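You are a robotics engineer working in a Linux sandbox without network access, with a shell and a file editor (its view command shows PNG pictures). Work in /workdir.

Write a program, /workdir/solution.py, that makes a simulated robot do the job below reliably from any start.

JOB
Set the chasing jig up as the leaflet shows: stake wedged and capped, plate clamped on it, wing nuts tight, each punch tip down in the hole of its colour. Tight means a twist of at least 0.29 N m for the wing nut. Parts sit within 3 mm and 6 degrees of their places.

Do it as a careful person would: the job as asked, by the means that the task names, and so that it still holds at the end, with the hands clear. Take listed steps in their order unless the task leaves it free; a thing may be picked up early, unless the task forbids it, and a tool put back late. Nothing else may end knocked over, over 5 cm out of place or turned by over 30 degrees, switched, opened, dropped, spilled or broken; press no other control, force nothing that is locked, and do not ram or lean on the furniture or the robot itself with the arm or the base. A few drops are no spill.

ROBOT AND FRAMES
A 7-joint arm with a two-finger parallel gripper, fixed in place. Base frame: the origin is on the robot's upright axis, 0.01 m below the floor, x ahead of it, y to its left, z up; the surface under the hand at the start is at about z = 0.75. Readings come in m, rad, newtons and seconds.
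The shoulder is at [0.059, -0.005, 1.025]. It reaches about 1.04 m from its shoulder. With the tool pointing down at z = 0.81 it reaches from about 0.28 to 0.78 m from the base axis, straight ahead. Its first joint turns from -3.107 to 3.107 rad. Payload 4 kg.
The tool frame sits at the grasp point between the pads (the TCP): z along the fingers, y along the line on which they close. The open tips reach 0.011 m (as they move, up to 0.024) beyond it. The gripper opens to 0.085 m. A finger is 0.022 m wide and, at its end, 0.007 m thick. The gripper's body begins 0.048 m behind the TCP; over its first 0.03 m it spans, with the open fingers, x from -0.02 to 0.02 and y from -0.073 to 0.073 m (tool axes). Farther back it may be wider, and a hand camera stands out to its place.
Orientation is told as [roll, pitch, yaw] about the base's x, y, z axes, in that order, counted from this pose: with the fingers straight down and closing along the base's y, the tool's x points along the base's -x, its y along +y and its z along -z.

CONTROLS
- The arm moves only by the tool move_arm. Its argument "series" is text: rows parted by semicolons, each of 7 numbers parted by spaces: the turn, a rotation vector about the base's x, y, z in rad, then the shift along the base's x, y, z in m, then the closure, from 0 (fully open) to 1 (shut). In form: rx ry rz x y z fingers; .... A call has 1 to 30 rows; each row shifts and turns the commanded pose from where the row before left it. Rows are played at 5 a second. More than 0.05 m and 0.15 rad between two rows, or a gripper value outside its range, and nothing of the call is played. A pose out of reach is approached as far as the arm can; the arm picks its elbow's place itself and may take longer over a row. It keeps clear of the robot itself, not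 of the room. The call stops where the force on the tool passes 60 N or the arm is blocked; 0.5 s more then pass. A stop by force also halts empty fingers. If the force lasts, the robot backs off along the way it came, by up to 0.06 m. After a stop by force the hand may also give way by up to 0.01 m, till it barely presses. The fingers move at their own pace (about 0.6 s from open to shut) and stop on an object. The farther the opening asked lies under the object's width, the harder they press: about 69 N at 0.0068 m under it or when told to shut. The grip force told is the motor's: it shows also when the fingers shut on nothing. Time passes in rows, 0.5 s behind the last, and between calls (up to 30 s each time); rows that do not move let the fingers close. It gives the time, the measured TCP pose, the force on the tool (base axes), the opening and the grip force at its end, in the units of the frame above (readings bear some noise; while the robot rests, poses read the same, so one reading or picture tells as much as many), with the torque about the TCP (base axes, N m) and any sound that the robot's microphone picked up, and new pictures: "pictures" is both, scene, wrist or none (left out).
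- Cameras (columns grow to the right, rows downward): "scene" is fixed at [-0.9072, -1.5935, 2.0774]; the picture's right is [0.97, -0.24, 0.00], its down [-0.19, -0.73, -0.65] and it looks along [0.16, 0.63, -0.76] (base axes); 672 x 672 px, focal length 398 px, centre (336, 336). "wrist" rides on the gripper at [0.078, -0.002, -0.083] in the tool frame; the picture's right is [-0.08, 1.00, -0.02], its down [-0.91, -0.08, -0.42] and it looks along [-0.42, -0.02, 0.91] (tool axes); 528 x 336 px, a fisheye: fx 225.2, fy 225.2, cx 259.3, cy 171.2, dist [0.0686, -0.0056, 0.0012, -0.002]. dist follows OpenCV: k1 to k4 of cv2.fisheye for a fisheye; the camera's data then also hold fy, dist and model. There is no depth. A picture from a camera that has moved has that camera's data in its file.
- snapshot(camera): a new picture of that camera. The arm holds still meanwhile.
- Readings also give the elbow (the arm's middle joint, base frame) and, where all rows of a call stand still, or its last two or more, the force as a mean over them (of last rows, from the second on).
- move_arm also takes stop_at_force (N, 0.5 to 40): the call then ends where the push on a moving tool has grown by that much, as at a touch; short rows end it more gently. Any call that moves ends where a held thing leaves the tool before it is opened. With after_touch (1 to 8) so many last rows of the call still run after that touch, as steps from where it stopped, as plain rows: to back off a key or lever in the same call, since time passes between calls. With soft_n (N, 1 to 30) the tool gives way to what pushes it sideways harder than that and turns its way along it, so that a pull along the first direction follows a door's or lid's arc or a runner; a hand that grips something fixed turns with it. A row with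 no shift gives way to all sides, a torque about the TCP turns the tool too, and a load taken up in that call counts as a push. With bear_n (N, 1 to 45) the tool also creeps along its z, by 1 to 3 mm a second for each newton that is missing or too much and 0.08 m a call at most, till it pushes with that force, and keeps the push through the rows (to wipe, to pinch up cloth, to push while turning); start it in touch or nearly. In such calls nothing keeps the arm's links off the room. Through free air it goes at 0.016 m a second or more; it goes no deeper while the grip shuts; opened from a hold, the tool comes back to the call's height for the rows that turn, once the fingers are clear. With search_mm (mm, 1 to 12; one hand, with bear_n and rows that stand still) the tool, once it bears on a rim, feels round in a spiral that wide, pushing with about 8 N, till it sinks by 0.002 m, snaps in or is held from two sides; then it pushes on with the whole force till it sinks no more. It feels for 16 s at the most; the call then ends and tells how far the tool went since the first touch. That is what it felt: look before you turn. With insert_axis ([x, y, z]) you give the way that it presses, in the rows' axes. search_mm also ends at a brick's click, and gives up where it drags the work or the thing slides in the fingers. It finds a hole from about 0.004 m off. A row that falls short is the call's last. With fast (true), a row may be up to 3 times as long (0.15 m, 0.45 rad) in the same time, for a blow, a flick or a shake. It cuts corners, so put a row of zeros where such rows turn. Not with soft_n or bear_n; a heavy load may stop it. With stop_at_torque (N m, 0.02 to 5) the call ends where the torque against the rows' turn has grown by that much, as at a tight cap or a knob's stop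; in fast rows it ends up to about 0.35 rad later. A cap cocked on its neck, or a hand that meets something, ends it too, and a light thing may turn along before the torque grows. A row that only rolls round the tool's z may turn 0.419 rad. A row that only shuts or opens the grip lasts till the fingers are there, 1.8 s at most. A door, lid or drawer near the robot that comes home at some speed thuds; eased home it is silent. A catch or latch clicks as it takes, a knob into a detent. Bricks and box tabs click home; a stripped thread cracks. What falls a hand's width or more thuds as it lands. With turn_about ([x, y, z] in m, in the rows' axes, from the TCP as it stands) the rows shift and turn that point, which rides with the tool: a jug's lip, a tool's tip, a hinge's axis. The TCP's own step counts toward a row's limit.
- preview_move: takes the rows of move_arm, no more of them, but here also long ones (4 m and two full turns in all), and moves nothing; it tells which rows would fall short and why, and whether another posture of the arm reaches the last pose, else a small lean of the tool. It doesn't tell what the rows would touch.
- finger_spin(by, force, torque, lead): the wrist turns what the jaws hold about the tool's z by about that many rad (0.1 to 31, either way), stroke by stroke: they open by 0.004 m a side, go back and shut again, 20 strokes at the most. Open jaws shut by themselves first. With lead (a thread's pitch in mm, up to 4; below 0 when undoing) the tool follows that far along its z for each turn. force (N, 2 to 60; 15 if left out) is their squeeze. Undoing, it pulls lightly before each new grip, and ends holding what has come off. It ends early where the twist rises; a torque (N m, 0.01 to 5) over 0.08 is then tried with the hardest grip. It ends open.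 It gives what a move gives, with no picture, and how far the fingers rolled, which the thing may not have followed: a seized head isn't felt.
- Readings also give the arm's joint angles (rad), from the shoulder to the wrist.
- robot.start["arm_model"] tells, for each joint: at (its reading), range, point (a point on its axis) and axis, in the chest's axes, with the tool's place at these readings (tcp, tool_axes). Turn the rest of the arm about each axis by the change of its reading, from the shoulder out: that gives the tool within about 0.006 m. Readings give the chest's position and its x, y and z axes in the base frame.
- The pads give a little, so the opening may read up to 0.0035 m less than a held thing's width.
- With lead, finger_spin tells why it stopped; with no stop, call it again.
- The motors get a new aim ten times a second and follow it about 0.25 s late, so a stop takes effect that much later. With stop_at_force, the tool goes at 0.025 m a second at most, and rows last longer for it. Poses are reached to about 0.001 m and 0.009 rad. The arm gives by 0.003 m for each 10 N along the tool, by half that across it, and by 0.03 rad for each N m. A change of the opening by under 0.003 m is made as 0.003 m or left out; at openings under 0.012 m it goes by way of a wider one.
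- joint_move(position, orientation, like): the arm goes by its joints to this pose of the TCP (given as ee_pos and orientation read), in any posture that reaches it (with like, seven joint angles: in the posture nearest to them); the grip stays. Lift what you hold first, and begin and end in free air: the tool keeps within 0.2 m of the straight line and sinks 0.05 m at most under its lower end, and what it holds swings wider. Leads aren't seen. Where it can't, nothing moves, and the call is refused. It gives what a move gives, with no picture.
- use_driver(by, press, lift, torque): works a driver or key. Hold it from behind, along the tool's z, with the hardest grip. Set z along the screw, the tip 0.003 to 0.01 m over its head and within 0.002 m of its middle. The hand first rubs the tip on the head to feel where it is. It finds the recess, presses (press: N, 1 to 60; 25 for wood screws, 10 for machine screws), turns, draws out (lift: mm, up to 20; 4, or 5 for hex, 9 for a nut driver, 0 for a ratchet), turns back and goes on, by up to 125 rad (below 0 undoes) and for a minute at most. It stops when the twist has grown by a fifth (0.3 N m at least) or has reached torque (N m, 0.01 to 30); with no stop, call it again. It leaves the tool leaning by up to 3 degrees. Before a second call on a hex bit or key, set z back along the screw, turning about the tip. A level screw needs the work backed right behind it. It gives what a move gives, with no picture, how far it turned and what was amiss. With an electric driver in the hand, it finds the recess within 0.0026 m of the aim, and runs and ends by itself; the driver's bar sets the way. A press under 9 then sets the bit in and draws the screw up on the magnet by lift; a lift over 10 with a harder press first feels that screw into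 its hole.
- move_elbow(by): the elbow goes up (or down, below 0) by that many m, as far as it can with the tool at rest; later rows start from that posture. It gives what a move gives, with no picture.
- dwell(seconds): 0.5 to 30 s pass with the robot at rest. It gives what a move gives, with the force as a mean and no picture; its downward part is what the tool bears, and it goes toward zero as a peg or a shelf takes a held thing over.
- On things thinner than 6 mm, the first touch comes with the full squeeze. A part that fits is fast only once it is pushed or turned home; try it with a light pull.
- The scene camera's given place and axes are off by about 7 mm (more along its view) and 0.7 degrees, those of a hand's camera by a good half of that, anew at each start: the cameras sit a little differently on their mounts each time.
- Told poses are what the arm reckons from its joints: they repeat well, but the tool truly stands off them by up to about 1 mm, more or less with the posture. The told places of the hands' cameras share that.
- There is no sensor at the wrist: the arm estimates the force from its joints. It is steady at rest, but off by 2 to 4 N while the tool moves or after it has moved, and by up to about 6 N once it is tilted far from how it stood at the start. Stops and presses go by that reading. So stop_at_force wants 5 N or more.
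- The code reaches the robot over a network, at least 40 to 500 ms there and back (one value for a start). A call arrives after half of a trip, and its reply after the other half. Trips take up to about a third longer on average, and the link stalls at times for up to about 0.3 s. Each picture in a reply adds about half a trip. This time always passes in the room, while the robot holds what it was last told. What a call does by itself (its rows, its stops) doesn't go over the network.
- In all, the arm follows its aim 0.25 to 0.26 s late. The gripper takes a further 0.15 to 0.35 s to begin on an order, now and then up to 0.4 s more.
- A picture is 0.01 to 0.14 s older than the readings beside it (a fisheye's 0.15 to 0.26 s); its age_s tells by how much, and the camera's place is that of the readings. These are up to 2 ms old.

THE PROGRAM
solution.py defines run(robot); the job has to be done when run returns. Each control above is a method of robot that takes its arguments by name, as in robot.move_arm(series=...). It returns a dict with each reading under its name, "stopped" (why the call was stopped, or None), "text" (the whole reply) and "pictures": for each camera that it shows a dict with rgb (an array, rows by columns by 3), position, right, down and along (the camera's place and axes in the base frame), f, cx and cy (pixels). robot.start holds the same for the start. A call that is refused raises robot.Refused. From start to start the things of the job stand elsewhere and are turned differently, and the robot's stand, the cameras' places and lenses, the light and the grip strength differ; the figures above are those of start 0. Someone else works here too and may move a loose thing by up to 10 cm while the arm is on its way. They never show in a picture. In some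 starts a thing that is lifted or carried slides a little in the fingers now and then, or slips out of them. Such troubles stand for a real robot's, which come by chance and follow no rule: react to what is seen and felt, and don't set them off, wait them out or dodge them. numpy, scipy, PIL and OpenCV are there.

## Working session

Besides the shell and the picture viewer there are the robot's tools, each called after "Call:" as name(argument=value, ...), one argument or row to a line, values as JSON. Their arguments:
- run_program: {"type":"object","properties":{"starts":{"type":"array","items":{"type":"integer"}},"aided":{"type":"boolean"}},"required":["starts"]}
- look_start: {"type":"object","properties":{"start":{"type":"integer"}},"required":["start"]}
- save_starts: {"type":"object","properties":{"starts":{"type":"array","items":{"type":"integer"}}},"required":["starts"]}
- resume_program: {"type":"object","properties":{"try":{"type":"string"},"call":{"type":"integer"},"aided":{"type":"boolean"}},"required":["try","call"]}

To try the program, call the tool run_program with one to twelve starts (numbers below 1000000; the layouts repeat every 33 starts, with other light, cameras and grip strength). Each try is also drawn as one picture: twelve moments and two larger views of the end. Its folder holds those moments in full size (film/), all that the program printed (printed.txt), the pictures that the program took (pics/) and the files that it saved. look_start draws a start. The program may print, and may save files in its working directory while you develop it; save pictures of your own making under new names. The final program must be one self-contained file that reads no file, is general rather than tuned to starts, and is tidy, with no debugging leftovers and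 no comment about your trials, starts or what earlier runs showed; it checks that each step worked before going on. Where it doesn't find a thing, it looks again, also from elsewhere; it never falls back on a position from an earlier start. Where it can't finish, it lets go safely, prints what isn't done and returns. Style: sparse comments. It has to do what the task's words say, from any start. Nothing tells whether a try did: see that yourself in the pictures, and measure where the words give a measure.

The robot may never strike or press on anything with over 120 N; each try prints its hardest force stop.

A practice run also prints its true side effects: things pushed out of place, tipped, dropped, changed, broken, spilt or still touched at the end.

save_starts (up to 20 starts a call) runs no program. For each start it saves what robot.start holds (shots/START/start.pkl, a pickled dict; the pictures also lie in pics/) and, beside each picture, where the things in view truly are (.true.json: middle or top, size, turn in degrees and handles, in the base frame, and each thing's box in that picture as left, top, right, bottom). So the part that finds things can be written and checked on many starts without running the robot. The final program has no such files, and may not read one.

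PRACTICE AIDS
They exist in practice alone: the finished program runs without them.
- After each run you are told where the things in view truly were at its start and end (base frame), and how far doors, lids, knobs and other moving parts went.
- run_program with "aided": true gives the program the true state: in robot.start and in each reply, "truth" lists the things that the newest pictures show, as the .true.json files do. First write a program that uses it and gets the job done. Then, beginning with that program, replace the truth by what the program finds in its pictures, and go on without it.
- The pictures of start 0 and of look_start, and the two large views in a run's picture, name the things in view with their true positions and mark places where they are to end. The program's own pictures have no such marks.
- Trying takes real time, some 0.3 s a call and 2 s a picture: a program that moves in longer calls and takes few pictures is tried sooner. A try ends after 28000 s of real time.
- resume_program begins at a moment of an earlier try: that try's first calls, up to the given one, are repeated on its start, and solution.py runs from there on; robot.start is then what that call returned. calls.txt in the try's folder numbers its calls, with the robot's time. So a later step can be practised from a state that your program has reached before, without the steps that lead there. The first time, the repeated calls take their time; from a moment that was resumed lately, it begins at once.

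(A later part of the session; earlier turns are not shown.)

```bash
cd /workdir && cat src/g_plan.py src/h_look.py
```

```text
# ---------------------------------------------------------------- grasps and clearance

ALL_ROUND = np.arange(0, 360, 15) * DEG
ANY, ACROSS, ALONG = [heading(angle) for angle in ALL_ROUND], (EY, -EY), (EX, -EX)
PLATE_SLOPE = 24 * DEG

# A grip: its cost, the point between the pads, the closing lines, the width there, how far the tips should
# reach past the point and how far below it they may, and whether it suits the thing's place in the jig.
Grip = collections.namedtuple("Grip", "cost point lines width depth room final")
GRIPS = {
    STAKE: [Grip(0, (0, 0, 62), ANY, 48.3, 8, 8, True)],
    WEDGE: [Grip(cost, (x, 0, 8.5), ACROSS, 11.6, 6, 6.5, x < -20)
            for cost, x in ((0.1, -50), (0, -38), (0.1, -28), (0, -6), (0.5, 20))],
    CAP: [Grip(0, (0, 0, 10), ANY, 56.5, 6, 7, True)],
    DOG: [Grip(0, (1, 0, 6), ACROSS, 21.2, 4, 4, True), Grip(0.4, (14, 0, 6), ACROSS, 21.2, 4, 4, True),
          Grip(0.6, (-11, 0, 6), ACROSS, 21.2, 4, 4, True), Grip(0.6, (-1.4, 0, 6), ALONG, 49.2, 4, 4, False)],
    NUT: [Grip(0, (0, 0, 14), ACROSS, 38.7, 6, 7, True), Grip(0.1, (0, 0, 16), ACROSS, 38.7, 6, 14.5, False)],
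    PUNCH: [Grip(0, (0, 0, 82), ANY, 11.5, 10, 14, True)],
}

# A grasp: its cost, the tool's pose, the thing's pose in the tool once it is held, its width and the opening.
Grasp = collections.namedtuple("Grasp", "cost tool hold width opening")


class Held:
    """A thing in the fingers: its pose in the tool frame, and the opening on it."""

    def __init__(self, thing, hold, width):
        self.thing, self.hold, self.width = thing, hold, width

    def tool_for(self, T):
        return T @ inv(self.hold)


def tip_reach(gap):
    return finger_outlines(gap)[0][0][0][1] * MM


def pad_spot(R, depth, limits):
    """Where on the pads (x, and how far in from the tips) a point sits best if they may sink only so far under it."""
    x, inset = np.meshgrid(np.arange(-9, 9.1, 0.5) * MM, np.linspace(1.5 * MM, depth, 12))
    merit = np.minimum(inset, 11 * MM - np.abs(x)) + 0.3 * inset - 0.1 * np.abs(x)
    for down, room in ((down @ R, room) for down, room in limits):
        merit[11 * MM * abs(down[0]) - x * down[0] + inset * down[2] > room + 1e-5] = -1
    best = np.unravel_index(merit.argmax(), merit.shape)
    return (x[best], inset[best]) if merit[best] > 0 else None


def makeshift_grips(thing):
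    """Grips across any level line on which the pads would meet the thing about face to face."""
    points, middle = thing.kind.shape.points / thing.kind.mm, thing.kind.middle / thing.kind.mm
    for angle, offset in itertools.product(ALL_ROUND[:12], (0, -7, 7)):
        x, y = rot(EZ * angle).T[:2] @ thing.T[:3, :3]
        u, v = np.array([x, y]) @ (points[abs((points - middle) @ x - offset) < 10] - middle).T
        near, far = u[v < v.min() + 0.5], u[v > v.max() - 0.5]
        skew = max(near.min() - far.max(), far.min() - near.max(), 0) / np.ptp(v)
        if skew < 0.25 and np.ptp(v) < 60:
            point = middle + offset * x + (v.min() + v.max()) / 2 * y
            yield Grip(1 + 5 * skew + abs(offset) / 14, point, (y, -y), np.ptp(v), 5, 99, False)


def side_grasps(thing, final):
    """Grasps with the closing line level, and for a mere move also ones that lean sideways."""
    kind, mm = thing.kind, thing.kind.mm
    floor = apply(thing.T, kind.corners)[:, 2].min()
    pitches = np.arange(-70, 71, 10) * DEG
    if final and kind is NUT:
        pitches = [0] if thing.T[2, 2] > 0.9 else []
    for grip in [grip for grip in GRIPS[kind] if grip.final] if final else [*GRIPS[kind], *makeshift_grips(thing)]:
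        point, width = apply(thing.T, np.array(grip.point) * mm), grip.width * mm
        limits = [(-EZ, point[2] - floor - 1.6 * MM), (-thing.T[:3, 2], grip.room * mm)]
        for y, pitch in itertools.product(np.array(grip.lines) @ thing.T[:3, :3].T, pitches):
            z = rot(y * pitch) @ unit(y * y[2] - EZ)
            R = np.c_[np.cross(y, z), y, z]
            spot = abs(y[2]) < 0.3 and pad_spot(R, grip.depth * mm, limits)
            if not spot:
                continue
            tool = pose(point - R @ [spot[0], 0, tip_reach(width) - spot[1]], R)
            cost = grip.cost + 1.5 * abs(pitch) + 2 * abs(y[2]) + max(0, 3.5 - spot[1] / MM) / 2
            hold = inv(tool) @ thing.T
            for extra, slack in ((0, 0.016), (0.7, 0.008)):
                yield Grasp(cost + extra, tool, hold, width, width + slack)
            for roll in np.array([-24, -12, 12, 24] if not final and width < 0.025 else []) * DEG:
                leaning = shifted(turned(tool, R[:, 0] * roll, point), EZ * (width / 2 + 0.012) * abs(roll))
                yield Grasp(cost + 1 + 4 * abs(roll), leaning, hold, width, width + 0.01)


def rim_grasps(plate):
    """Pinches of the plate's sloping wall, with one finger under it and just above the table."""
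    for angle, side, roll in itertools.product(ALL_ROUND, (-1, 1), np.array([54, 48, 40, 32]) * DEG):
        tip = apply(plate.T, (EZ * 13.5 - heading(angle) * 67) * PLATE.mm)
        axes = [plate.T[:3, :3] @ hand(angle - side * np.pi / 2, 0, side * a) for a in (roll, np.pi / 2 - PLATE_SLOPE)]
        tool, level = (pose(tip - R[:, 2] * tip_reach(0), R) for R in axes)
        opening = 2 * ((13.5 * PLATE.mm - 1.5 * MM) / np.sin(roll) - 7.5 * MM)
        yield Grasp(5 * abs(50 * DEG - roll), tool, inv(level) @ plate.T, 0.004, opening)


def grasps(thing, final):
    return rim_grasps(thing) if thing.kind is PLATE else side_grasps(thing, final)


@functools.lru_cache(None)
def finger_points(gap_mm):
    points = []
    for outline, half in finger_outlines(gap_mm * MM):
        for a, b in zip(np.array(outline), np.roll(outline, 1, axis=0)):
            points += [(x, side * y, z) for y, z in np.linspace(a, b, int(norm(b - a) / 9) + 1, endpoint=False)
                       for side in (-1, 1) for x in np.linspace(-half, half, int(half / 4) + 2)]
    return np.array(points) * MM


def body_points(eye):
    """Points on the gripper's body, the wrist, the camera and its bracket, in the tool frame."""
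    rings = [lifted(circle(36 if z > -110 else 48, n=14), z) for z in range(-66, -340, -18)]
    x, y, z = eye / MM
    rings += [lifted(circle(radius, x - inward, y, 10), z + dz)
              for radius, inward, dz in ((8, 0, 8), (21, 0, 2), (24, -2, -12), (24, 0, -28), (24, 15, -45))]
    return np.vstack(rings) * MM


class Terrain:
    """Heights that the hand has to stay above, widened by a small, a middling and a large margin."""

    def __init__(self, bench, things, body):
        heights = np.maximum(bench.clutter, bench.relief(things))
        self.bench, self.body, self.costs = bench, body, {}
        self.maps = [cv2.dilate(heights, disc(radius)) for radius in (1, 4, 11)]

    def depth(self, points, margin):
        return (self.bench.at(self.maps[margin], points) - points[:, 2]).max()

    def cost(self, T, gap):
        """How awkward and how tight a tool pose is; infinite where it can't be taken."""
        key = (T.round(4) + 0.0).tobytes(), gap
        if key not in self.costs:
            fingers, body = apply(T, finger_points(round(gap / MM))), apply(T, self.body)
            if self.depth(fingers, 0) > -0.001 or self.depth(body, 1) > -0.003:
                self.costs[key] = np.inf
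            else:
                self.costs[key] = (strain(T) + 0.8 * (self.depth(fingers, 1) > 0)
                                   + 0.2 * (self.depth(fingers, 2) > 0) + 0.5 * (self.depth(body, 2) > -0.015))
        return self.costs[key]

    def cheapest(self, options, limit=np.inf):
        """Of options (cost, [(tool pose, gap, weight), ...], result), the total cost and the result of the best."""
        best = None
        for cost, stations, result in sorted(options, key=lambda option: option[0]):
            for T, gap, weight in stations:
                if cost < limit:
                    cost += weight * self.cost(T, gap)
            if cost < limit:
                limit, best = cost, result
        return limit, best


# ---------------------------------------------------------------- getting about and looking

SURVEY = [(-0.1, 0.15), (0, 0.38), (0.22, 0.36), (0.2, 0.1), (0.2, -0.15), (0.24, -0.38), (0, -0.42), (-0.1, -0.2)]
CALIBRATION = [(50, 0), (90, 25), (130, 0), (180, -22), (230, 0), (270, 25), (310, 0)]
TUCKED = (0.2, 0, 1.65, 0, 1.29)
COUNTS = {STAKE: 1, WEDGE: 1, CAP: 1, PLATE: 1, DOG: 3, NUT: 3, PUNCH: 4, STAND: 1, KEEPER: 1}


class Scout:
    """Moves the hand over the bench and keeps the knowledge of it up to date."""

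    def __init__(self, robot):
        self.arm, self.held, self.shunned = Arm(robot), None, []
        self.camera = inv(self.arm.tool) @ self.arm.view().camera()

    def eye_pose(self, R, point, distance):
        """The tool pose with these axes from which the camera sees a point clear of the fingers, and the ray."""
        ray = R @ self.camera[:3, :3] @ rot(EX * 12 * DEG)[:, 2]
        return pose(point - distance * ray - R @ self.camera[:3, 3], R), ray

    def look_from_high(self, R, point, distance):
        T = self.eye_pose(R, point, distance)[0]
        if np.isfinite(strain(T)):
            self.arm.swing(posture(T), T)
        return self.arm.look()

    def find_jig(self):
        """Finds the jig, and from views all round it the size of things and the camera's true place."""
        arm, view = self.arm, self.arm.view()
        JIG.resize(1)
        top = (norm(chroma(view.rgb) - view.table_colour()) < 0.1) & (view.clear > 0)
        spots = view.on_level(np.argwhere(top)[:, ::-1], 0.745)
        ahead = bearing(np.unique(np.round(spots[norm(spots[:, :2]) < 0.85] / 0.03), axis=0).sum(axis=0))
        for swing, yaw in itertools.product((0, 0.35, -0.35, 0.7, -0.7), (180, 130)):
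            toward = ahead + swing
            view = self.look_from_high(hand(toward + yaw * DEG, -10 * DEG), heading(toward) * 0.48 + EZ * 0.78, 0.36)
            fits = [Fit(JIG.shape, [view], sized_pose, guess, [0.02, 0.02, 0.003, 0.1, 0.1], (8, 6, 4, 3))
                    for guess in jig_guesses(view, 0.745)]
            fit = max(fits, key=lambda fit: fit.quality, default=None)
            if fit and fit.quality > 0.65:
                break
        else:
            raise Trouble("the jig was not found")
        centre = apply(sized_pose(fit.x), [0, -0.03, 0.08])
        self.views = [view] + [self.look_from_high(hand(bearing(centre) + yaw * DEG, pitch * DEG), centre,
                                                   0.28 if pitch else 0.24) for yaw, pitch in CALIBRATION]
        fit = Fit(JIG.shape, self.views, sized_pose, np.r_[fit.x, np.zeros(6)],
                  [0.01, 0.01, 0.02, 0.05, 0.05] + [0.004] * 3 + [0.007] * 3, (10, 8, 6, 4, 3, 2, 2), calibrate=True)
        if fit.quality < 0.7:
            raise Trouble("the views of the jig do not agree")
        arm.optics.mount = fit.x[5:]
        arm.optics.green = np.median([view.table_colour() for view in self.views], axis=0)
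        self.camera = inv(view.tool) @ view.camera()
        for kind in KINDS:
            kind.resize(fit.x[4])
        self.bench = Bench(flat(fit.x[:3], fit.x[3]))
        self.bench.chart(self.views)
        self.ring_colours = [colour_at(apply(self.bench.jig, lifted(circle(10.5, x, y, 8), RACK_TOP) * JIG.mm),
                                       self.views, unhidden(self.bench.placed)) for x, y in HOLES]

    def terrain(self, thing=None):
        return Terrain(self.bench, self.bench.others(thing), body_points(self.camera[:3, 3]))

    def dislike(self, T):
        """A cost for poses like those where something went wrong."""
        return sum(1.5 for bad in self.shunned if norm((T - bad)[:3, 3]) < 0.08 and np.trace(T[:3, :3].T @ bad[:3, :3]) > 2.8)

    def route(self, T, later, terrain):
        """The lowest height, and the postures, at which the hand and its load get across to above T."""
        def clear(a, b):
            steps = int(norm((b - a) * [0.8, 0.7, 0.4, 0.5, 0.3, 0.3, 0.15]) / 0.02) + 2
            return all(terrain.depth(apply(tool_at(q), points), 1) < -0.02 for q in np.linspace(a, b, steps))

        arm, points = self.arm, np.vstack([finger_points(round(self.arm.gap / MM)), terrain.body])
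        if self.held:
            points = np.vstack([points, apply(self.held.hold, self.held.thing.kind.hull)])
        heights = np.arange(min(arm.aim[2, 3], T[2, 3], self.bench.z + 0.36), self.bench.z + 0.39, 0.02)
        for inward, height in itertools.product((0, 0.4, 1), heights):
            a, b = posture(raised(arm.aim, height), arm.aim), posture(raised(T, height), T, *later)
            stops = [a] + [q + inward * (np.r_[q[0], TUCKED, q[6]] - q) for q in (a, b) if inward] + [b]
            if np.isfinite(strain(raised(T, height))) and all(map(clear, stops, stops[1:])):
                return height, stops[1:]
        return None, None

    def travel(self, T, *later):
        """Up, across and down to T, in a posture that suits the later poses too."""
        arm = self.arm
        height, stops = self.route(T, later, self.terrain(self.held and self.held.thing))
        if not (stops and arm.line(raised(arm.aim, height)) and all(map(arm.swing, stops[:-1]))
                and arm.swing(stops[-1], raised(T, height)) and (height <= T[2, 3] or arm.line(T))):
            self.shunned.append(T)
            raise Trouble("the way was not free")

    def look_at(self, point, distances, ray_cost, thing=None):
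        """Takes a picture of a point from the handiest place."""
        terrain, sight, options = self.terrain(), self.terrain(thing), []
        for yaw, pitch, (rank, distance) in itertools.product(ALL_ROUND, np.arange(-50, 51, 10) * DEG, enumerate(distances)):
            T, ray = self.eye_pose(hand(yaw, pitch), point, distance)
            line = point - np.outer(np.arange(0.02, 0.16, 0.008), ray)
            blocked = 3 * (sight.depth(line, 0) > 0) + (sight.depth(line, 1) > 0) + 0.4 * (sight.depth(line, 2) > 0)
            turn = abs(wrap(yaw - bearing(point) - np.pi) - self.arm.joints[6])
            cost = ray_cost(ray) + 0.5 * rank + 0.15 * turn + self.dislike(T) + (blocked if thing else 0)
            options.append((cost, [(shifted(T, -0.015 * EZ), self.arm.gap, 0.5), (T, self.arm.gap, 1)], T))
        _, T = terrain.cheapest(options)
        if T is None:
            raise Trouble("there is no place to look from")
        self.travel(T)
        return self.arm.look()

    def look_down(self, point, distances=(0.2, 0.25, 0.3), thing=None):
        return self.look_at(point, distances, lambda ray: 8 * (1 + ray[2]), thing)

    def survey(self):
        """Looks over the whole table and lists the loose things."""
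        bench, views = self.bench, []
        for x, y in SURVEY:
            with contextlib.suppress(Trouble):
                views.append(self.look_down(apply(bench.jig, [x, y, 0]), (0.33, 0.29, 0.4, 0.46)))
        self.views = views
        bench.take_stock(views, {kind: n - sum(thing.kind is kind for thing in bench.placed) for kind, n in COUNTS.items()})

    def inspect(self, thing):
        """Finds a loose thing's exact pose from close by; the stake and the wedge need slanting views too."""
        def slant(ray):
            seen_before = any(unit(ray[:2]) @ unit((thing.middle - view.eye)[:2]) > 0.85 for view in views[1:])
            return 8 * (ray[2] + 0.6) ** 2 + 4 * seen_before + 2 * (kind is WEDGE) * (ray @ thing.T[:3, 0]) ** 2

        def best(turns):
            return refined(kind, [turned(thing.T, EZ * turn * DEG, thing.middle) for turn in turns], views, keep)

        kind, keep = thing.kind, unhidden(self.bench.others(thing))
        views = [self.look_down(thing.middle, (0.24, 0.28) if kind is PLATE else (0.18, 0.22, 0.27), thing)]
        score, seen = best({DOG: (0, 180), NUT: (0, -40, 40)}.get(kind, [0]))
        log('inspect', kind.name, round(score, 2), terr(seen))  #D
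        if score < 0.6:
            raise Gone(thing)
        thing.T = seen.T
        if kind in (STAKE, WEDGE):
            point = apply(thing.T, EZ * 0.018) if kind is STAKE else thing.middle
            for _ in range(2 if kind is STAKE else 1):
                views.append(self.look_at(point, (0.17, 0.21, 0.26), slant, thing))
            thing.T = best(range(0, 180, 15) if kind is STAKE else (0, 180))[1].T
            log('  slant', terr(thing))  #D
```

```bash
cd /workdir && cat src/i_handle.py src/j_job.py
```

```text
# ---------------------------------------------------------------- taking and putting

SELF_RIGHTING = {NUT: 15 * DEG, WEDGE: 15 * DEG, DOG: 40 * DEG, CAP: 50 * DEG}


def lean(T):
    return np.arccos(np.clip(-T[2, 2], -1, 1))


def way_in(T, height):
    """The poses by which the hand comes down to T; fingers that lie one above the other end along themselves."""
    back = shifted(T, -T[:3, 2] * (0.025 if abs(T[2, 1]) > 0.1 else 0))
    return [raised(back, back[2, 3] + height), back, T]


def spun(T, turns):
    return [T @ flat(ORIGIN, turn) for turn in turns]


class Handler(Scout):
    """Takes loose things, and puts them down or into their places."""

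    def free_spots(self, thing):
        """A few clear places on the table, in easy reach and not far from a thing."""
        bench = self.bench
        free = (np.maximum(bench.clutter, bench.relief(bench.others(thing))) <= bench.z + MM) & (bench.table > 0)
        room = ndimage.distance_transform_edt(free) * CELL - thing.kind.radius
        cost = (120 * np.maximum(0.13 - room, 0) ** 2 + 2 * norm(bench.grid - thing.middle) + 99 * (room < 0.015)
                + 12 * np.maximum(abs(norm(bench.grid[..., :2]) - 0.56) - 0.08, 0))
        return [(cost[i, j], bench.grid[i, j]) for i, j in peaks(-cost, 41, -50)[:5]]

    def best_move(self, terrain, grasps, targets, way, limit=np.inf):
        """The cost, and the grasp and target, of the easiest move; `targets(grasp)` gives costs and poses."""
        def taking(grasp):
            stations = [(T, grasp.opening, weight) for T, weight in zip(way_in(grasp.tool, 0.05)[::-1], (1, 0.1, 0.3))]
            return terrain.cheapest([(grasp.cost + self.dislike(grasp.tool), stations, None)], limit + 1)[0]

        def putting(grasp, cost, target):
            T = target @ inv(grasp.hold)
            return (cost + lean(T) + 8 * max(0, lean(T) - 55 * DEG) + self.dislike(T),
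                    [(T, grasp.width + 0.01, 1), (shifted(T, -0.06 * way), grasp.width, 0.3)], (grasp, target))

        best = None
        for grasp in sorted(grasps, key=lambda grasp: grasp.cost):
            cost = taking(grasp) if grasp.cost < limit else limit
            if cost < limit:
                limit, move = terrain.cheapest([putting(grasp, cost + extra, T) for extra, T in targets(grasp)], limit)
                best = move or best
        return limit, best

    def plan(self, thing, goals, way):
        """A grasp and where to take the thing: to one of its goals, or first to where it can be taken better."""
        def on_table(R):
            return [(cost, resting(kind, rot(EZ * yaw) @ R, spot), heading(bearing(spot)))
                    for cost, spot in spots for yaw in ALL_ROUND[::2]]

        def righted(grasp):
            z, targets = grasp.hold[2, :3], []
            for tilt in np.unique(np.clip(np.arccos(np.clip(-z[2], -1, 1)) - np.array([50, 70]) * DEG, 0, SELF_RIGHTING.get(kind, 0))):
                targets += [(cost + 3 * tilt + 0.7 * norm(ahead @ T[:3, :3] - like_goal) * (len(goals) == 1), T)
                            for cost, T, ahead in on_table(rot(unit(np.cross(z, -EZ)) * tilt))]
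            return targets

        def crosswise(_):
            return [(cost + 3 * abs(ahead @ T[:3, 2]), T) for cost, T, ahead in on_table(thing.T[:3, :3])]

        terrain, kind = self.terrain(thing), thing.kind
        cost, move = self.best_move(terrain, grasps(thing, True), lambda _: [(0, goal) for goal in goals], way)
        log('plan', kind.name, round(cost, 2))  #D
        if cost < 5 + 4 * thing.moves:
            return *move, True
        spots, final, like_goal = self.free_spots(thing), True, heading(bearing(goals[0][:3, 3])) @ goals[0][:3, :3]
        detours = [(righted, 1.5)] * (kind is not PUNCH) + [(crosswise, 4 + 4 * thing.moves)] * bool(thing.T[2, 2] < 0.9)
        for targets, price in detours:
            total, detour = self.best_move(terrain, grasps(thing, False), targets, -EZ, cost - price)
            if detour:
                cost, move, final = total, detour, False
                log('  detour', targets.__name__, round(cost, 2))  #D
        if not move:
            raise Trouble(f"the {kind.name} can't be taken where it lies")
        return *move, final

    def take(self, thing, grasp):
        arm, kind, keep = self.arm, thing.kind, unhidden(self.bench.others(thing))
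        self.travel(way_in(grasp.tool, 0.04)[0], grasp.tool)
        arm.jaws(grasp.opening)
        score, seen = refined(kind, [thing.T], [arm.look()], keep)
        log('hover', kind.name, round(score, 2), (seen.middle - thing.middle) / MM, terr(seen))  #D
        if score < 0.5 or norm(seen.middle - thing.middle) > 0.005:
            raise Gone(thing)
        shift = (seen.middle - thing.middle) * [0.6, 0.6, 0]
        thing.T, path = shifted(thing.T, shift), way_in(shifted(grasp.tool, shift), 0.04)
        if not arm.play(path[1:], stop_at_force=9):
            self.shunned.append(grasp.tool)
            arm.line(path[0])
            raise Gone(thing)
        arm.settle(path[-1])
        hold = inv(arm.tool) @ path[-1] @ grasp.hold
        arm.jaws(grasp.width - (0.004 if kind is CAP else 0.012))
        log('gripped', kind.name, round((arm.gap - grasp.width) / MM, 1), arm.reply['grip_force'])  #D
        if not -0.0038 < arm.gap - grasp.width < 0.004:
            arm.jaws(max(grasp.opening, arm.gap + 0.008))
            arm.play(path[1::-1])
            raise Gone(thing)
        self.held = Held(thing, hold, arm.gap)
        if kind is not PLATE:
            self.held.hold = self.seen_hold(arm.look(), hold, (0.7, 0.4, 0.05, 0.1, 0.1, 1.5), (4, 3, 2))[1]
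            log('ref', ((self.held.hold - hold)[:3, 3] / MM).round(1), terr(Thing(kind, arm.tool @ self.held.hold)))  #D

    def seen_hold(self, view, guess, spread, reaches):
        """Quality and result of fitting the held thing; the spread is in mm and degrees across, along the grip and up."""
        def place(x):
            return shifted(turned(view.tool @ guess, axes @ x[3:], pads), axes @ x[:3])

        pads = apply(view.tool, EZ * (tip_reach(view.gap) - 0.005))
        axes = view.tool[:3, :3] if abs(view.tool[2, 1]) > 0.7 else rot(EZ * (bearing(view.tool[:3, 1]) - np.pi / 2))
        fit = Fit(self.held.thing.kind.shape, [view], place, np.zeros(6), np.multiply(spread, [MM] * 3 + [DEG] * 3), reaches,
                  unhidden(self.bench.others(self.held.thing)))
        return fit.quality, inv(view.tool) @ fit.T

    def reseat(self, view):
        """Sees whether the held thing has slid in the fingers, and where to."""
        held, shape = self.held, self.held.thing.kind.shape
        spread = (4, 1, 4, 6, 6, 1) if held.thing.kind is PLATE else (2, 0.3, 6, 0.5, 8, 2 if held.thing.kind is STAKE else 0.5)
        still = self.seen_hold(view, held.hold, (0.15,) * 6, (3, 2))[0]
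        quality, hold = max((self.seen_hold(view, shifted(held.hold, -view.tool[2, :3] * sag), spread, (9, 6, 4, 3, 2))
                             for sag in (0, 0.004, 0.009)), key=lambda pair: pair[0])
        log('reseat', held.thing.kind.name, round(still, 2), round(quality, 2), (view.tool[:3, :3] @ apply(hold - held.hold, held.thing.kind.middle) / MM).round(1), (rotvec(hold @ inv(held.hold)) / DEG).round(1), terr(Thing(held.thing.kind, view.tool @ held.hold)), 'gap', round((view.gap - held.width) / MM, 1))  #D
        if quality > still + 0.1:
            held.hold = hold
            log('   SLID', terr(Thing(held.thing.kind, view.tool @ held.hold)))  #D
        held.thing.T = view.tool @ held.hold
        draw(view, [held.thing])  #D

    def carry(self, *targets):
        """Takes the held thing to the first of some poses."""
        self.travel(*map(self.held.tool_for, targets))

    def let_go(self):
        arm, thing = self.arm, self.held.thing
        thing.T, self.held = arm.tool @ self.held.hold, None
        arm.jaws(arm.gap + 0.011)
        hover, back, _ = way_in(arm.aim, 0.04)
        arm.line(back, 0.005)
        arm.line(hover, 0.015)

    def set_down(self, target):
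        self.carry(shifted(target, EZ * 0.02), target)
        self.reseat(self.arm.look())
        left = self.arm.press(self.held.tool_for(target), -EZ, 6, 0.001)
        self.held.thing.moves += 1
        log('set down', round(left / MM, 1))  #D
        self.let_go()

    def jig_shift(self, view, point):
        """By how much the jig near a point seems shifted from where the arm now stands."""
        hidden = unhidden(self.bench.others(self.bench.placed[0]))
        fit = Fit(JIG.shape, [view], lambda x: shifted(self.bench.jig, x), np.zeros(3), np.array([0.5, 0.5, 0.1]) * MM, (4, 3, 2),
                  lambda points, eye: (norm(points - point) < 0.1) & hidden(points, eye))
        log('jig shift', (fit.x / MM).round(1), round(fit.quality, 2))  #D
        return fit.x

    def insert(self, goal, way, depth):
        """Feeds the held thing along a way to its goal; it enters its seat a depth before that."""
        arm, held = self.arm, self.held
        self.carry(shifted(goal, -way * (depth + 0.015)), goal)
        for _ in range(3):
            view = arm.look()
            self.reseat(view)
            home = held.tool_for(shifted(goal, self.jig_shift(view, goal[:3, 3] - way * depth)))
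            arm.line(shifted(home, -way * (depth + 0.004)), 0.01)
            arm.settle(shifted(home, -way * (depth + 0.003)))
            left = arm.press(home, way, 8, 0.002)
            log('pressed', round(left / MM, 1), ((arm.tool - home)[:3, 3] / MM).round(1), arm.force)  #D
            if left > 0.0015:
                arm.play([arm.aim] * 2, bear_n=10, search_mm=3, insert_axis=way.tolist())
                left = arm.press(home, way, 10, 0.002)
                log('searched', round(left / MM, 1), ((arm.tool - home)[:3, 3] / MM).round(1), arm.force)  #D
            if left < 0.0015:
                return
            arm.move(-way * (depth - left + 0.01), 0.004)
        raise Trouble(f"the {held.thing.kind.name} did not go in")


# ---------------------------------------------------------------- the job

STAKE_SEAT, WEDGE_SEAT, CAP_SEAT, PLATE_SEAT, PUNCH_SEAT = 32, -18.5, 96, 112.5, 29
DOG_TOP = POST_TOP + 9.8


class Job(Handler):
    def seat(self, x, y, z, frame=np.eye(4)):
        return self.bench.jig @ frame @ pose(np.array([x, y, z]) * JIG.mm)

    def fetch(self, kind, goals, way=-EZ, choice=None):
        """Takes a thing of a kind in a grasp that suits one of the goals; gives the thing and that goal."""
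        thing = min((thing for thing in self.bench.loose if thing.kind is kind),
                    key=choice or (lambda thing: norm(thing.middle - goals[0][:3, 3])))
        for _ in range(4):
            self.inspect(thing)
            grasp, target, final = self.plan(thing, goals, way)
            self.take(thing, grasp)
            if final:
                return thing, target
            self.set_down(target)
        raise Trouble(f"the {kind.name} could not be taken the right way")

    def confirm(self, thing, goal):
        view = self.arm.look()
        score, seen = refined(thing.kind, [goal], [view], unhidden(self.bench.others(thing)))
        log('confirm', thing.kind.name, round(score, 2), ((seen.T - goal)[:3, 3] / MM).round(1), terr(Thing(thing.kind, goal)))  #D
        draw(view, [Thing(thing.kind, goal)])  #D
        thing.T = goal
        self.bench.loose.remove(thing)
        self.bench.placed.append(thing)

    def fit_part(self, kind, goals, depth, choice=None):
        thing, goal = self.fetch(kind, goals, choice=choice)
        self.insert(goal, -EZ, depth * JIG.mm)
        self.let_go()
        self.confirm(thing, goal)

    def stake(self):
        self.fit_part(STAKE, spun(self.seat(0, 0, STAKE_SEAT), (0, np.pi)), BLOCK_TOP - STAKE_SEAT)

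    def wedge(self):
        arm, way = self.arm, self.bench.jig[:3, 0]
        thing, goal = self.fetch(WEDGE, [self.seat(-34, 0, SLOT_FLOOR + 1)], way)
        self.insert(goal, unit(way - 0.035 * EZ), 66 * JIG.mm)
        self.let_go()
        end, options = apply(self.seat(WEDGE_SEAT, 0, SLOT_FLOOR), np.array([-60.5, 0, 8]) * JIG.mm), []
        for yaw, lean in itertools.product((0, np.pi), np.arange(10, 41, 10) * DEG):
            R = self.bench.jig[:3, :3] @ rot(-EY * lean) @ hand(yaw)
            T = pose(end - R @ [0.011 * np.sign(R[:, 0] @ way), 0, tip_reach(0)], R)
            options.append((lean, [(shifted(T, way * by), 0, 1) for by in (0.006, -0.025)], T))
        _, T = self.terrain(thing).cheapest(options)
        arm.jaws(0)
        self.travel(shifted(T, -way * 0.026), T)
        for force in (10, 10, 10):
            left = arm.press(T, way, force, 0.025, 0.002)
            arm.look()  #D
            log('pushed', round(left / MM, 1), arm.force, terr(Thing(WEDGE, self.seat(WEDGE_SEAT, 0, SLOT_FLOOR))))  #D
        arm.move(-way * 0.015)
        arm.move(EZ * 0.04)
        arm.jaws(0.06)
        self.confirm(thing, self.seat(WEDGE_SEAT, 0, SLOT_FLOOR))

    def cap(self):
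        self.fit_part(CAP, spun(self.seat(0, 0, CAP_SEAT), ALL_ROUND), 9)

    def plate(self):
        thing, goal = self.fetch(PLATE, spun(self.seat(0, 0, PLATE_SEAT), ALL_ROUND))
        self.carry(shifted(goal, EZ * 0.05), goal)
        self.reseat(self.arm.look())
        left = self.arm.press(self.held.tool_for(goal), -EZ, 7, 0.0)
        log('plate down', round(left / MM, 1), self.arm.force)  #D
        self.reseat(self.arm.look())  #D
        self.let_go()
        self.arm.jaws(OPEN)
        self.look_down(goal[:3, 3], (0.22, 0.26))
        self.confirm(thing, goal)

    def dog(self, post):
        self.fit_part(DOG, [self.seat(STUD, 0, POST_TOP, post)], STUD_TOP - POST_TOP)

    def nut(self, post):
        arm = self.arm
        thing, goal = self.fetch(NUT, spun(self.seat(STUD, 0, STUD_TOP - 3, post), ALL_ROUND))
        goal = min(spun(goal, ALL_ROUND), key=lambda T: abs(posture(self.held.tool_for(T))[6] - 1.5))
        self.insert(goal, -EZ, 3 * JIG.mm)
        start, width = arm.aim, self.held.width
        for stroke in range(24):
            free = arm.twist(-np.pi, bear_n=4, stop_at_torque=0.5) if stroke < 1 else arm.twist(-np.pi, -0.0006, stop_at_torque=0.5)
            log('stroke', stroke, free, ((arm.tool - start)[:3, 3] / MM).round(1), round(rotvec(arm.tool @ inv(start))[2], 2), arm.force, arm.reply['torque'], arm.gap)  #D
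            if not free:
                for _ in range(3):  #D
                    arm.twist(-0.03)  #D
                    log('  more', round(rotvec(arm.tool @ inv(start))[2], 3), arm.reply['torque'], arm.gap)  #D
                    if arm.reply['torque'][2] > 0.75: break  #D
                break
            arm.jaws(width + 0.011)
            arm.twist(np.pi)
            arm.jaws(width - 0.002)
        goal = arm.tool @ self.held.hold
        self.held = None
        arm.jaws(width + 0.011)
        log('open', arm.reply['torque'])  #D
        arm.move(EZ * 0.04)
        self.confirm(thing, pose(self.seat(STUD, 0, DOG_TOP, post)[:3, 3], goal[:3, :3]))

    def punch(self, hole):
        def mismatch(thing):
            views = [view for view in best_views(self.views, thing.middle, 8) if unit(view.eye - thing.middle)[2] < 0.85]
            band = colour_at(apply(thing.T, np.outer([72, 76, 80], EZ) * JIG.mm), views, unhidden([]))
            return norm(unit(band) - unit(self.ring_colours[hole]))

        self.fit_part(PUNCH, spun(self.seat(*HOLES[hole], PUNCH_SEAT), ALL_ROUND), RACK_TOP - PUNCH_SEAT, mismatch)

    def steps(self):
        return ([("stake", self.stake), ("wedge", self.wedge), ("cap", self.cap), ("plate", self.plate)]
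                + [(f"dog {i + 1}", functools.partial(self.dog, post)) for i, post in enumerate(POSTS)]
                + [(f"wing nut {i + 1}", functools.partial(self.nut, post)) for i, post in enumerate(POSTS)]
                + [(f"punch {i + 1}", functools.partial(self.punch, i)) for i in range(4)])
```

```bash
cd /workdir && for f in exp.sh e8.py hooks.py d.sh tr.sh ov.py st.py plantest.py stock.py mock.py util.py show.py rep.py; do echo "=== $f"; cat dev/$f; done; ls runs; ls runs/021 runs/021/*|head -60; df -h . | tail -1
```

```text
=== exp.sh
#!/bin/bash
# builds solution.py = library + dev hooks + experiment file(s)
cd /workdir; cat src/[a-y]_*.py dev/hooks.py "$@" > solution.py; python3 -m py_compile solution.py
=== e8.py
def run(robot):
    job=Job(Spy(robot)); first=0
    try:
        if STATE: first=load_state(job,STATE)
        else: job.find_jig(); job.survey(); log('jig',job.bench.jig[:3,3],yaw_of(job.bench.jig)/DEG,JIG.mm/MM,len(job.views),len(job.bench.loose))
        for i,(name,step) in list(enumerate(job.steps()))[first:]:
            save_state(job,i); log('=====',name,'t',job.arm.reply['time'],'cpu',round(time.process_time())); step()
    except Exception: log(traceback.format_exc())
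=== hooks.py

# ---- dev hooks
import pickle, time
np.set_printoptions(precision=4,suppress=True,linewidth=200)
_log=open('log.txt','w'); _calls=[0]; _truth=[None]
def log(*a): print('[%d]'%_calls[0],*a,file=_log,flush=True)
class Spy:
    def __init__(s,r): s._r=r; s.start=r.start; s.Refused=r.Refused; s._f=open('trace.txt','w'); _truth[0]=r.start.get('truth')
    def __getattr__(s,n):
        f=getattr(s._r,n)
        def g(**k):
            _calls[0]+=1
            try: d=f(**k)
            except s.Refused as e:
                print(_calls[0],n,'REFUSED',e,file=s._f,flush=True); raise
            if d.get('truth'): _truth[0]=d['truth']
            o={a:b for a,b in k.items() if a!='series'}
            if 'series' in k:
                r=np.array([[float(x) for x in row.split()] for row in k['series'].split(';')]); o['n']=len(r); o['d']=(r[:,3:6].sum(0)*1000).round(1).tolist(); o['g']=round(float(85*(1-r[-1,6])),1)
            skip=('text','truth','pictures','chest position','chest axes','elbow','wrist','scene','time')
            print(_calls[0],n,o,'->',' '.join(f'{a[:12]}={b}' for a,b in d.items() if a not in skip and b is not None),file=s._f,flush=True)
            return d
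        return g
_look=Arm.look
def _saved_look(self):
    v=_look(self); v.n=_calls[0]
    w=dict(self.reply['pictures']['wrist']); w['png']=cv2.imencode('.png',w.pop('rgb'))[1]
    pickle.dump(dict(w=w,tool=v.tool,gap=v.gap,mount=v.optics.mount.copy(),green=v.optics.green,truth=self.reply.get('truth')),open('v%04d.pkl'%_calls[0],'wb'))
    return v
Arm.look=_saved_look
def truth(name): return [t for t in _truth[0] or [] if name in t['name']]
def tr(name,near=None):
    L=truth(name)
    if near is not None and L: L=[min(L,key=lambda t:norm(np.array(t['centre'])-near))]
    return [(t['centre'],t['yaw'],t['tilt'],t['foot_top_z']) for t in L]
TN={'keeper':'keeper','stake':'steel','wedge':'wedge','cap':'cap','plate':'plate','dog':'dog','wing nut':'nut','punch stand':'stand','punch':'banded'}
def terr(t):
    L=[x for x in _truth[0] or [] if TN[t.kind.name] in x['name']]
    if not L: return ''
    x=min(L,key=lambda x:norm(x['centre']-t.middle)); y=yaw_of(t.T) if abs(t.T[2,2])>.7 else bearing(t.T[:3,2])
    return '| err %s yaw %.1f tilt %s %s'%(((t.middle-x['centre'])*1000).round(1),wrap(y-x['yaw']*DEG,np.pi/2)/DEG,x['tilt'],x['name'][:3] if t.kind is PUNCH else '')
def draw(view,things):
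    pickle.dump((JIG.mm/MM,[(t.kind.name,t.T) for t in things]),open('d%04d.pkl'%view.n,'wb'))
import zlib,base64,traceback
def save_state(job,i):
    b=job.bench; th=lambda L:[(t.kind.name,{k:v for k,v in vars(t).items() if k!='kind'}) for t in L]
    d=dict(i=i,s=JIG.mm/MM,optics=vars(job.arm.optics),closure=job.arm.closure,job={k:v for k,v in vars(job).items() if k not in('arm','bench','views','held')},
        bench={k:v for k,v in vars(b).items() if k not in('grid','placed','loose')},placed=th(b.placed),loose=th(b.loose),
        views=[({k:x for k,x in vars(v).items() if k in('told','tool','gap','focal','centre','lens','n')},cv2.imencode('.jpg',v.rgb.astype(np.uint8))[1]) for v in job.views])
    open('state_%02d_%d.bin'%(i,_calls[0]),'wb').write(base64.b64encode(zlib.compress(pickle.dumps(d))))
def load_state(job,text):
    d=pickle.loads(zlib.decompress(base64.b64decode(text))); K={k.name:k for k in KINDS}
    for k in KINDS: k.resize(d['s'])
    def th(L):
        out=[Thing(K[n],v['T']) for n,v in L]
        for t,(n,v) in zip(out,L): vars(t).update(v)
        return out
    vars(job.arm.optics).update(d['optics']); job.arm.closure=d['closure']; vars(job).update(d['job'])
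    job.bench=Bench(d['bench']['jig']); vars(job.bench).update(d['bench']); job.bench.placed=th(d['placed']); job.bench.loose=th(d['loose']); job.views=[]
    for a,j in d['views']:
        v=View.__new__(View); vars(v).update(a); v.rgb=cv2.imdecode(j,1).astype(np.float32); v.optics=job.arm.optics; job.views.append(v)
    return d['i']
STATE=None
=== d.sh
#!/bin/bash
ls -d /workdir/runs/*_start$1 | sort -V | tail -1
=== tr.sh
#!/bin/bash
# tr.sh START sed-range
sed -n "$2" $(/workdir/dev/d.sh $1)/trace.txt | sed -E 's/orientation=[^]]*\] //; s/mean force=[^]]*\] //; s/the force on the tool changed.*got//; s/([0-9]\.[0-9]{4})[0-9]+/\1/g; s/finger_gap/gap/; s/ft_force/F/; s/joint angles/q/; s/grip_force/g/' | cut -c1-${3:-300}
=== ov.py
# usage: ov.py START|RUN_START cols zoom half [view numbers...]
exec(open('/workdir/dev/util.py').read())
import os
a=sys.argv; r=rundir(a[1]) if '_' in a[1] else sorted(glob.glob('/workdir/runs/*_start'+a[1]))[-1]
ns=[int(n) for n in a[5:]] or [int(f[-8:-4]) for f in sorted(glob.glob(r+'/d*.pkl'))]
K={k.name:k for k in KINDS}; ims=[]; h=int(a[4])
for n in ns:
    v=loadview(f'{r}/v{n:04d}.pkl'); it=[]; c=apply(v.tool,[0,0,.03])
    if os.path.exists(f'{r}/d{n:04d}.pkl'):
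        s,L=pickle.load(open(f'{r}/d{n:04d}.pkl','rb'))
        for k,T in L: K[k].resize(s); it.append((K[k].shape,T,1)); c=apply(T,K[k].middle)
    ims.append(overlay(v,it,float(a[3]),(c,h) if h else None,gain=1.3))
sheet(ims,int(a[2]),labels=ns)
=== st.py
exec(open('/workdir/dev/util.py').read())
import os,types
os.chdir('/tmp'); exec(open('/workdir/dev/hooks.py').read()); os.chdir('/workdir')
def log(*a): print(*a)
def job_at(start,i):
    r=rundir(start) if '_' in str(start) else sorted(glob.glob(f'/workdir/runs/*_start{start}'))[-1]
    j=Job.__new__(Job); j.arm=types.SimpleNamespace(optics=Optics(),gap=.06,joints=np.zeros(7)); j.held=None
    load_state(j,open(glob.glob(r+'/state_%02d_*'%i)[0]).read()); j.arm.aim=pose([.45,0,1.05],hand(np.pi)); j.dir=r; return j
=== plantest.py
exec(open('/workdir/dev/mock.py').read())
out=[]
def log(*a): out.append(a)
for n in sys.argv[1:]:
    B,cam=bench_of(n); j=Job.__new__(Job); j.bench=B; j.camera=cam; j.shunned=[]; j.held=None; line=[]; t0=time.time()
    S=[(STAKE,spun(j.seat(0,0,STAKE_SEAT),(0,np.pi)),-EZ),(WEDGE,[j.seat(-34,0,45)],B.jig[:3,0]),(CAP,spun(j.seat(0,0,CAP_SEAT),ALL_ROUND),-EZ),(PLATE,spun(j.seat(0,0,PLATE_SEAT),ALL_ROUND),-EZ)]
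    S+=[(DOG,[j.seat(STUD,0,POST_TOP,p)],-EZ) for p in POSTS]+[(NUT,spun(j.seat(STUD,0,STUD_TOP-3,p),ALL_ROUND),-EZ) for p in POSTS]+[(PUNCH,spun(j.seat(*h,PUNCH_SEAT),ALL_ROUND),-EZ) for h in HOLES]
    for k,goals,way in S:
        th=min((t for t in B.loose if t.kind is k),key=lambda t:norm(t.middle-goals[0][:3,3])); s=k.name[:3]
        for i in range(3):
            out.clear()
            try: g,T,fin=j.plan(th,goals,way)
            except Trouble as e: s+=' FAIL'; T=goals[0]; break
            s+=' %s%.1f/%d'%('' if fin else out[-1][1][0].upper(),out[-1][2],round(lean(g.tool)/DEG))+('' if fin else '>%d'%round(lean(T@inv(g.hold))/DEG)); th.T=T if fin or T[2,2]<.5 else resting(k,rot(EZ*yaw_of(T)),np.r_[T[:2,3],B.z])
            th.moves+=1
            if fin: break
        th.T=T; B.loose.remove(th); B.placed.append(th); line+=[s]*(len(s)>11 or 'FAIL' in s or float(s[4:7])>3.2)
    print(n,round(time.time()-t0),'s:',', '.join(line),flush=True)
=== stock.py
exec(open('/workdir/dev/util.py').read())
for r in SURVEYS[int(sys.argv[1])::2]:
    V,J,s=survey_run(r); TT=alltruth(V,int(r[3:])); t=time.time(); B=Bench(J)
    B.take_stock(V[:9],{k:3 if k in (DOG,NUT) else 1 for k in KINDS})
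    print(r,round(time.time()-t),len(B.loose),[(x.kind.name,x.middle.round(3),round(x.score,2)) for x in B.loose if norm(nearest(TT,x.kind,x.middle)[1])>.004])
    keep=unhidden([])
    rings=[colour_at(apply(J,lifted(circle(10.5,x,y,8),RACK_TOP)*JIG.mm),best_views(V,apply(J,np.r_[x,y,70]*MM),8),unhidden(B.placed)) for x,y in HOLES]
    bands={nearest(TT,PUNCH,p.middle)[0]['name'][0]:colour_at(apply(p.T,np.outer([72,76,80],EZ)*JIG.mm),[v for v in best_views(V,p.middle,8) if unit(v.eye-p.middle)[2]<.85],unhidden(B.others(p))) for p in B.loose if p.kind is PUNCH}

    H=np.maximum(B.clutter,B.relief(B.others()))-B.z
    pickle.dump(dict(J=J,s=s,clutter=(B.clutter-B.z).astype(np.float16),table=B.table,loose=[(x.kind.name,x.T) for x in B.loose],cam=inv(V[0].tool)@V[0].camera()),open(f'dev/bench_{r[3:]}.pkl','wb'))
    im=np.dstack([np.sqrt(np.clip(H,0,1)/.34)*255]*3); im[...,1]+=40*B.table; im=np.clip(im,0,255).astype(np.uint8)
    G=apply(J,level_grid(np.zeros(3),.8,.004))[120:350]; c=B.cells(G)[...,::-1].astype(np.float32)
    cv2.imwrite(f'pics/h_{r[3:]}.png',cv2.remap(im,c,None,0)[::-1,::-1])
=== mock.py
# kinematic mock: replays stored pictures only for crash tests of the planners
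exec(open('/workdir/dev/util.py').read())
def bench_of(n):
    d=pickle.load(open(f'/workdir/dev/bench_{n}.pkl','rb'))
    for k in KINDS: k.resize(d['s'])
    B=Bench(d['J']); B.clutter=np.float32(B.z+d['clutter']); B.table=d['table']; B.walls=d['clutter']>.3
    B.loose=[Thing([k for k in KINDS if k.name==n][0],T) for n,T in d['loose']]
    return B,d['cam']
=== util.py
import sys,glob,pickle,functools,time,json
for f in sorted(glob.glob('/workdir/src/[a-y]_*.py')): exec(compile(open(f).read(),f,'exec'))
np.set_printoptions(precision=4,suppress=True,linewidth=160)
def tool_of(d): return pose(d['ee_pos'],Rotation.from_euler('xyz',d['orientation']).as_matrix()@TOOL_DOWN)
def told(w):
    u,_,vt=np.linalg.svd(np.array([w['right'],w['down'],w['along']]).T); return pose(w['position'],u@vt)
def oldview(f,start,mount,gap=0.085):
    st=pickle.load(open(f'/workdir/shots/{start}/start.pkl','rb'))
    X=inv(told(st['pictures']['wrist']))@tool_of(st)
    w=pickle.load(open(f,'rb'))['pictures']['wrist']
    return View(w,told(w)@X,gap,mount)
def overlay(v,items,z=2,crop=None,mask=False,gain=1):
    im=np.clip(v.rgb*gain,0,255).astype(np.uint8)
    x0=y0=0
    if crop is not None:
        c,h=crop; c=v.project(c); x0=int(np.clip(c[0]-h,0,528-2*h)); y0=int(np.clip(c[1]-h,0,336-2*h)); im=im[y0:y0+2*h,x0:x0+2*h]
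    im=cv2.resize(im,None,fx=z,fy=z,interpolation=cv2.INTER_CUBIC)
    for sh,T,s in items:
        i,_=sh.visible(apply(inv(T),v.eye)/s)
        for u in v.project(apply(T,sh.points[i]*s)):
            cv2.circle(im,tuple(np.round(((u-[x0,y0]+.5)*z-.5)*8).astype(int)),7,(0,255,255),-1,cv2.LINE_AA,3)
    if mask:
        cs,_=cv2.findContours((v.clear>0).astype(np.uint8),cv2.RETR_LIST,cv2.CHAIN_APPROX_NONE)
        cv2.polylines(im,[((c-[x0,y0]+.5)*z).astype(np.int32) for c in cs],True,(255,0,255))
    return np.ascontiguousarray(im[::-1,::-1])
def sheet(ims,cols,name='m',labels=None):
    ims=[np.ascontiguousarray(i) for i in ims]
    if labels:
        for i,l in zip(ims,labels): cv2.putText(i,str(l),(3,13),0,0.45,(255,255,0),1)
    while len(ims)%cols: ims.append(ims[0]*0)
    cv2.imwrite(f'/workdir/pics/{name}.png',np.vstack([np.hstack(ims[i:i+cols]) for i in range(0,len(ims),cols)])[:,:,::-1])
def loadview(f,mount=None):
    d=pickle.load(open(f,'rb')); w=d['w']; w['rgb']=cv2.imdecode(w['png'],1)
    o=mount or Optics()
    if mount is None: o.mount=d['mount']; o.green=d.get('green',o.green)
    v=View(w,d['tool'],d['gap'],o); v.truth=d['truth']; v.n=int(f[-8:-4]); return v
def lastrun(k=1): return sorted(glob.glob('/workdir/runs/*'),key=lambda s:int(s.split('/')[-1].split('_')[0]))[-k]
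def rundir(n):
    n=str(n).split('_'); return glob.glob('/workdir/runs/%03d_start%s'%(int(n[0]),n[1] if len(n)>1 else '*'))[0]
def ortho(v,T,half,px=400,grid=5,gain=1):
    g=(np.arange(px)-px/2+.5)/px*2*half
    X,Y=np.meshgrid(g,-g); P=apply(T,np.stack([X,Y,0*X],-1)*MM)
    im=np.clip(cv2.remap(v.rgb,v.project(P).astype(np.float32),None,cv2.INTER_CUBIC)*gain,0,255).astype(np.uint8)
    if grid:
      for x in np.arange(-(half//grid)*grid,half,grid):
        for y in np.arange(-(half//grid)*grid,half,grid):
            cv2.circle(im,(int(px/2+x*px/2/half),int(px/2-y*px/2/half)),2 if x==0 or y==0 else 1,(255,0,255) if x==0 or y==0 else (0,255,255),-1)
    return im
def alltruth(V,start=None):
    T={}
    L=[t for v in V for t in v.truth or []]
    if start is not None and start<33:
        for c in ('scene','wrist'): L+=json.load(open(f'/workdir/shots/{start}/pics/000_{c}.true.json'))['things']
    for t in L: T[(t['name'],round(t['centre'][0],2),round(t['centre'][1],2))]=t
    return list(T.values())
def survey_run(r):
    mount=Optics(); V=[loadview(f,mount) for f in sorted(glob.glob(rundir(r)+'/v*.pkl'))]; JIG.resize(1)
    F=max([Fit(JIG.shape,[V[0]],sized_pose,g,[.02,.02,.003,.1,.1],[8,6,4,3]) for g in jig_guesses(V[0],.745)],key=lambda f:f.quality)
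    F=Fit(JIG.shape,V,sized_pose,np.r_[F.x,np.zeros(6)],[.01,.01,.02,.05,.05]+[.004]*3+[.007]*3,[10,8,6,4,3,2,2],calibrate=True)
    mount.mount=F.x[5:]
    for v in V: del v.clear
    mount.green=np.median([v.table_colour() for v in V],0)
    for k in KINDS: k.resize(F.x[4])
    return V,flat(F.x[:3],F.x[3]),F.x[4]
TN={'keeper':'keeper','stake':'steel','wedge':'wedge','cap':'cap','plate':'plate','dog':'dog','nut':'nut','wing nut':'nut','stand':'stand','punch stand':'stand','punch':'banded'}
def nearest(TT,kind,p):
    L=[t for t in TT if TN[kind.name] in t['name']]
    if not L: return None,np.ones(3)*9
    t=min(L,key=lambda t:norm(t['centre']-p)); return t,(p-t['centre'])
SURVEYS=['13_0','13_13']+['14_%d'%s for s in (2,6,7,8,11,16,18,19,21,24,26,27)]
=== show.py
# usage: show.py RUN cols zoom [view numbers...]
exec(open('/workdir/dev/util.py').read())
r=rundir(sys.argv[1]); fs=[f'{r}/v{int(n):04d}.pkl' for n in sys.argv[4:]] or sorted(glob.glob(r+'/v*.pkl'))
V=[loadview(f) for f in fs]; sheet([overlay(v,[],float(sys.argv[3])) for v in V],int(sys.argv[2]),labels=[v.n for v in V])
=== rep.py
def rep(f,*pairs):
    f='/workdir/'+(f if '/' in f else 'src/'+f); s=open(f).read()
    for a,b in zip(pairs[::2],pairs[1::2]):
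        assert s.count(a)==1,(f,s.count(a),a)
        s=s.replace(a,b)
    open(f,'w').write(s)
def cut(f,a,b,new):
    """replace from the start of a up to the start of b (None: the end)"""
    f='/workdir/'+(f if '/' in f else 'src/'+f); s=open(f).read()
    assert s.count(a)==1,(f,s.count(a),a)
    i=s.index(a); j=s.index(b,i+1) if b else len(s)
    open(f,'w').write(s[:i]+new+s[j:])
003_start5
004_start4
005_start4
006_start4
007_start4
008_start4
009_start4
010_start4
011_start4
012_start4
013_start0
013_start13
014_start11
014_start16
014_start18
014_start19
014_start2
014_start21
014_start24
014_start26
014_start27
014_start6
014_start7
014_start8
015_start13
015_start2
016_start4
017_start2
019_start0
020_start0
021_start1
021_start3
021_start4
021_start5
/dev/vda        252G  2.0G   80G   3% /ls: cannot access 'runs/021': No such file or directory
ls: cannot access 'runs/021/*': No such file or directory
```

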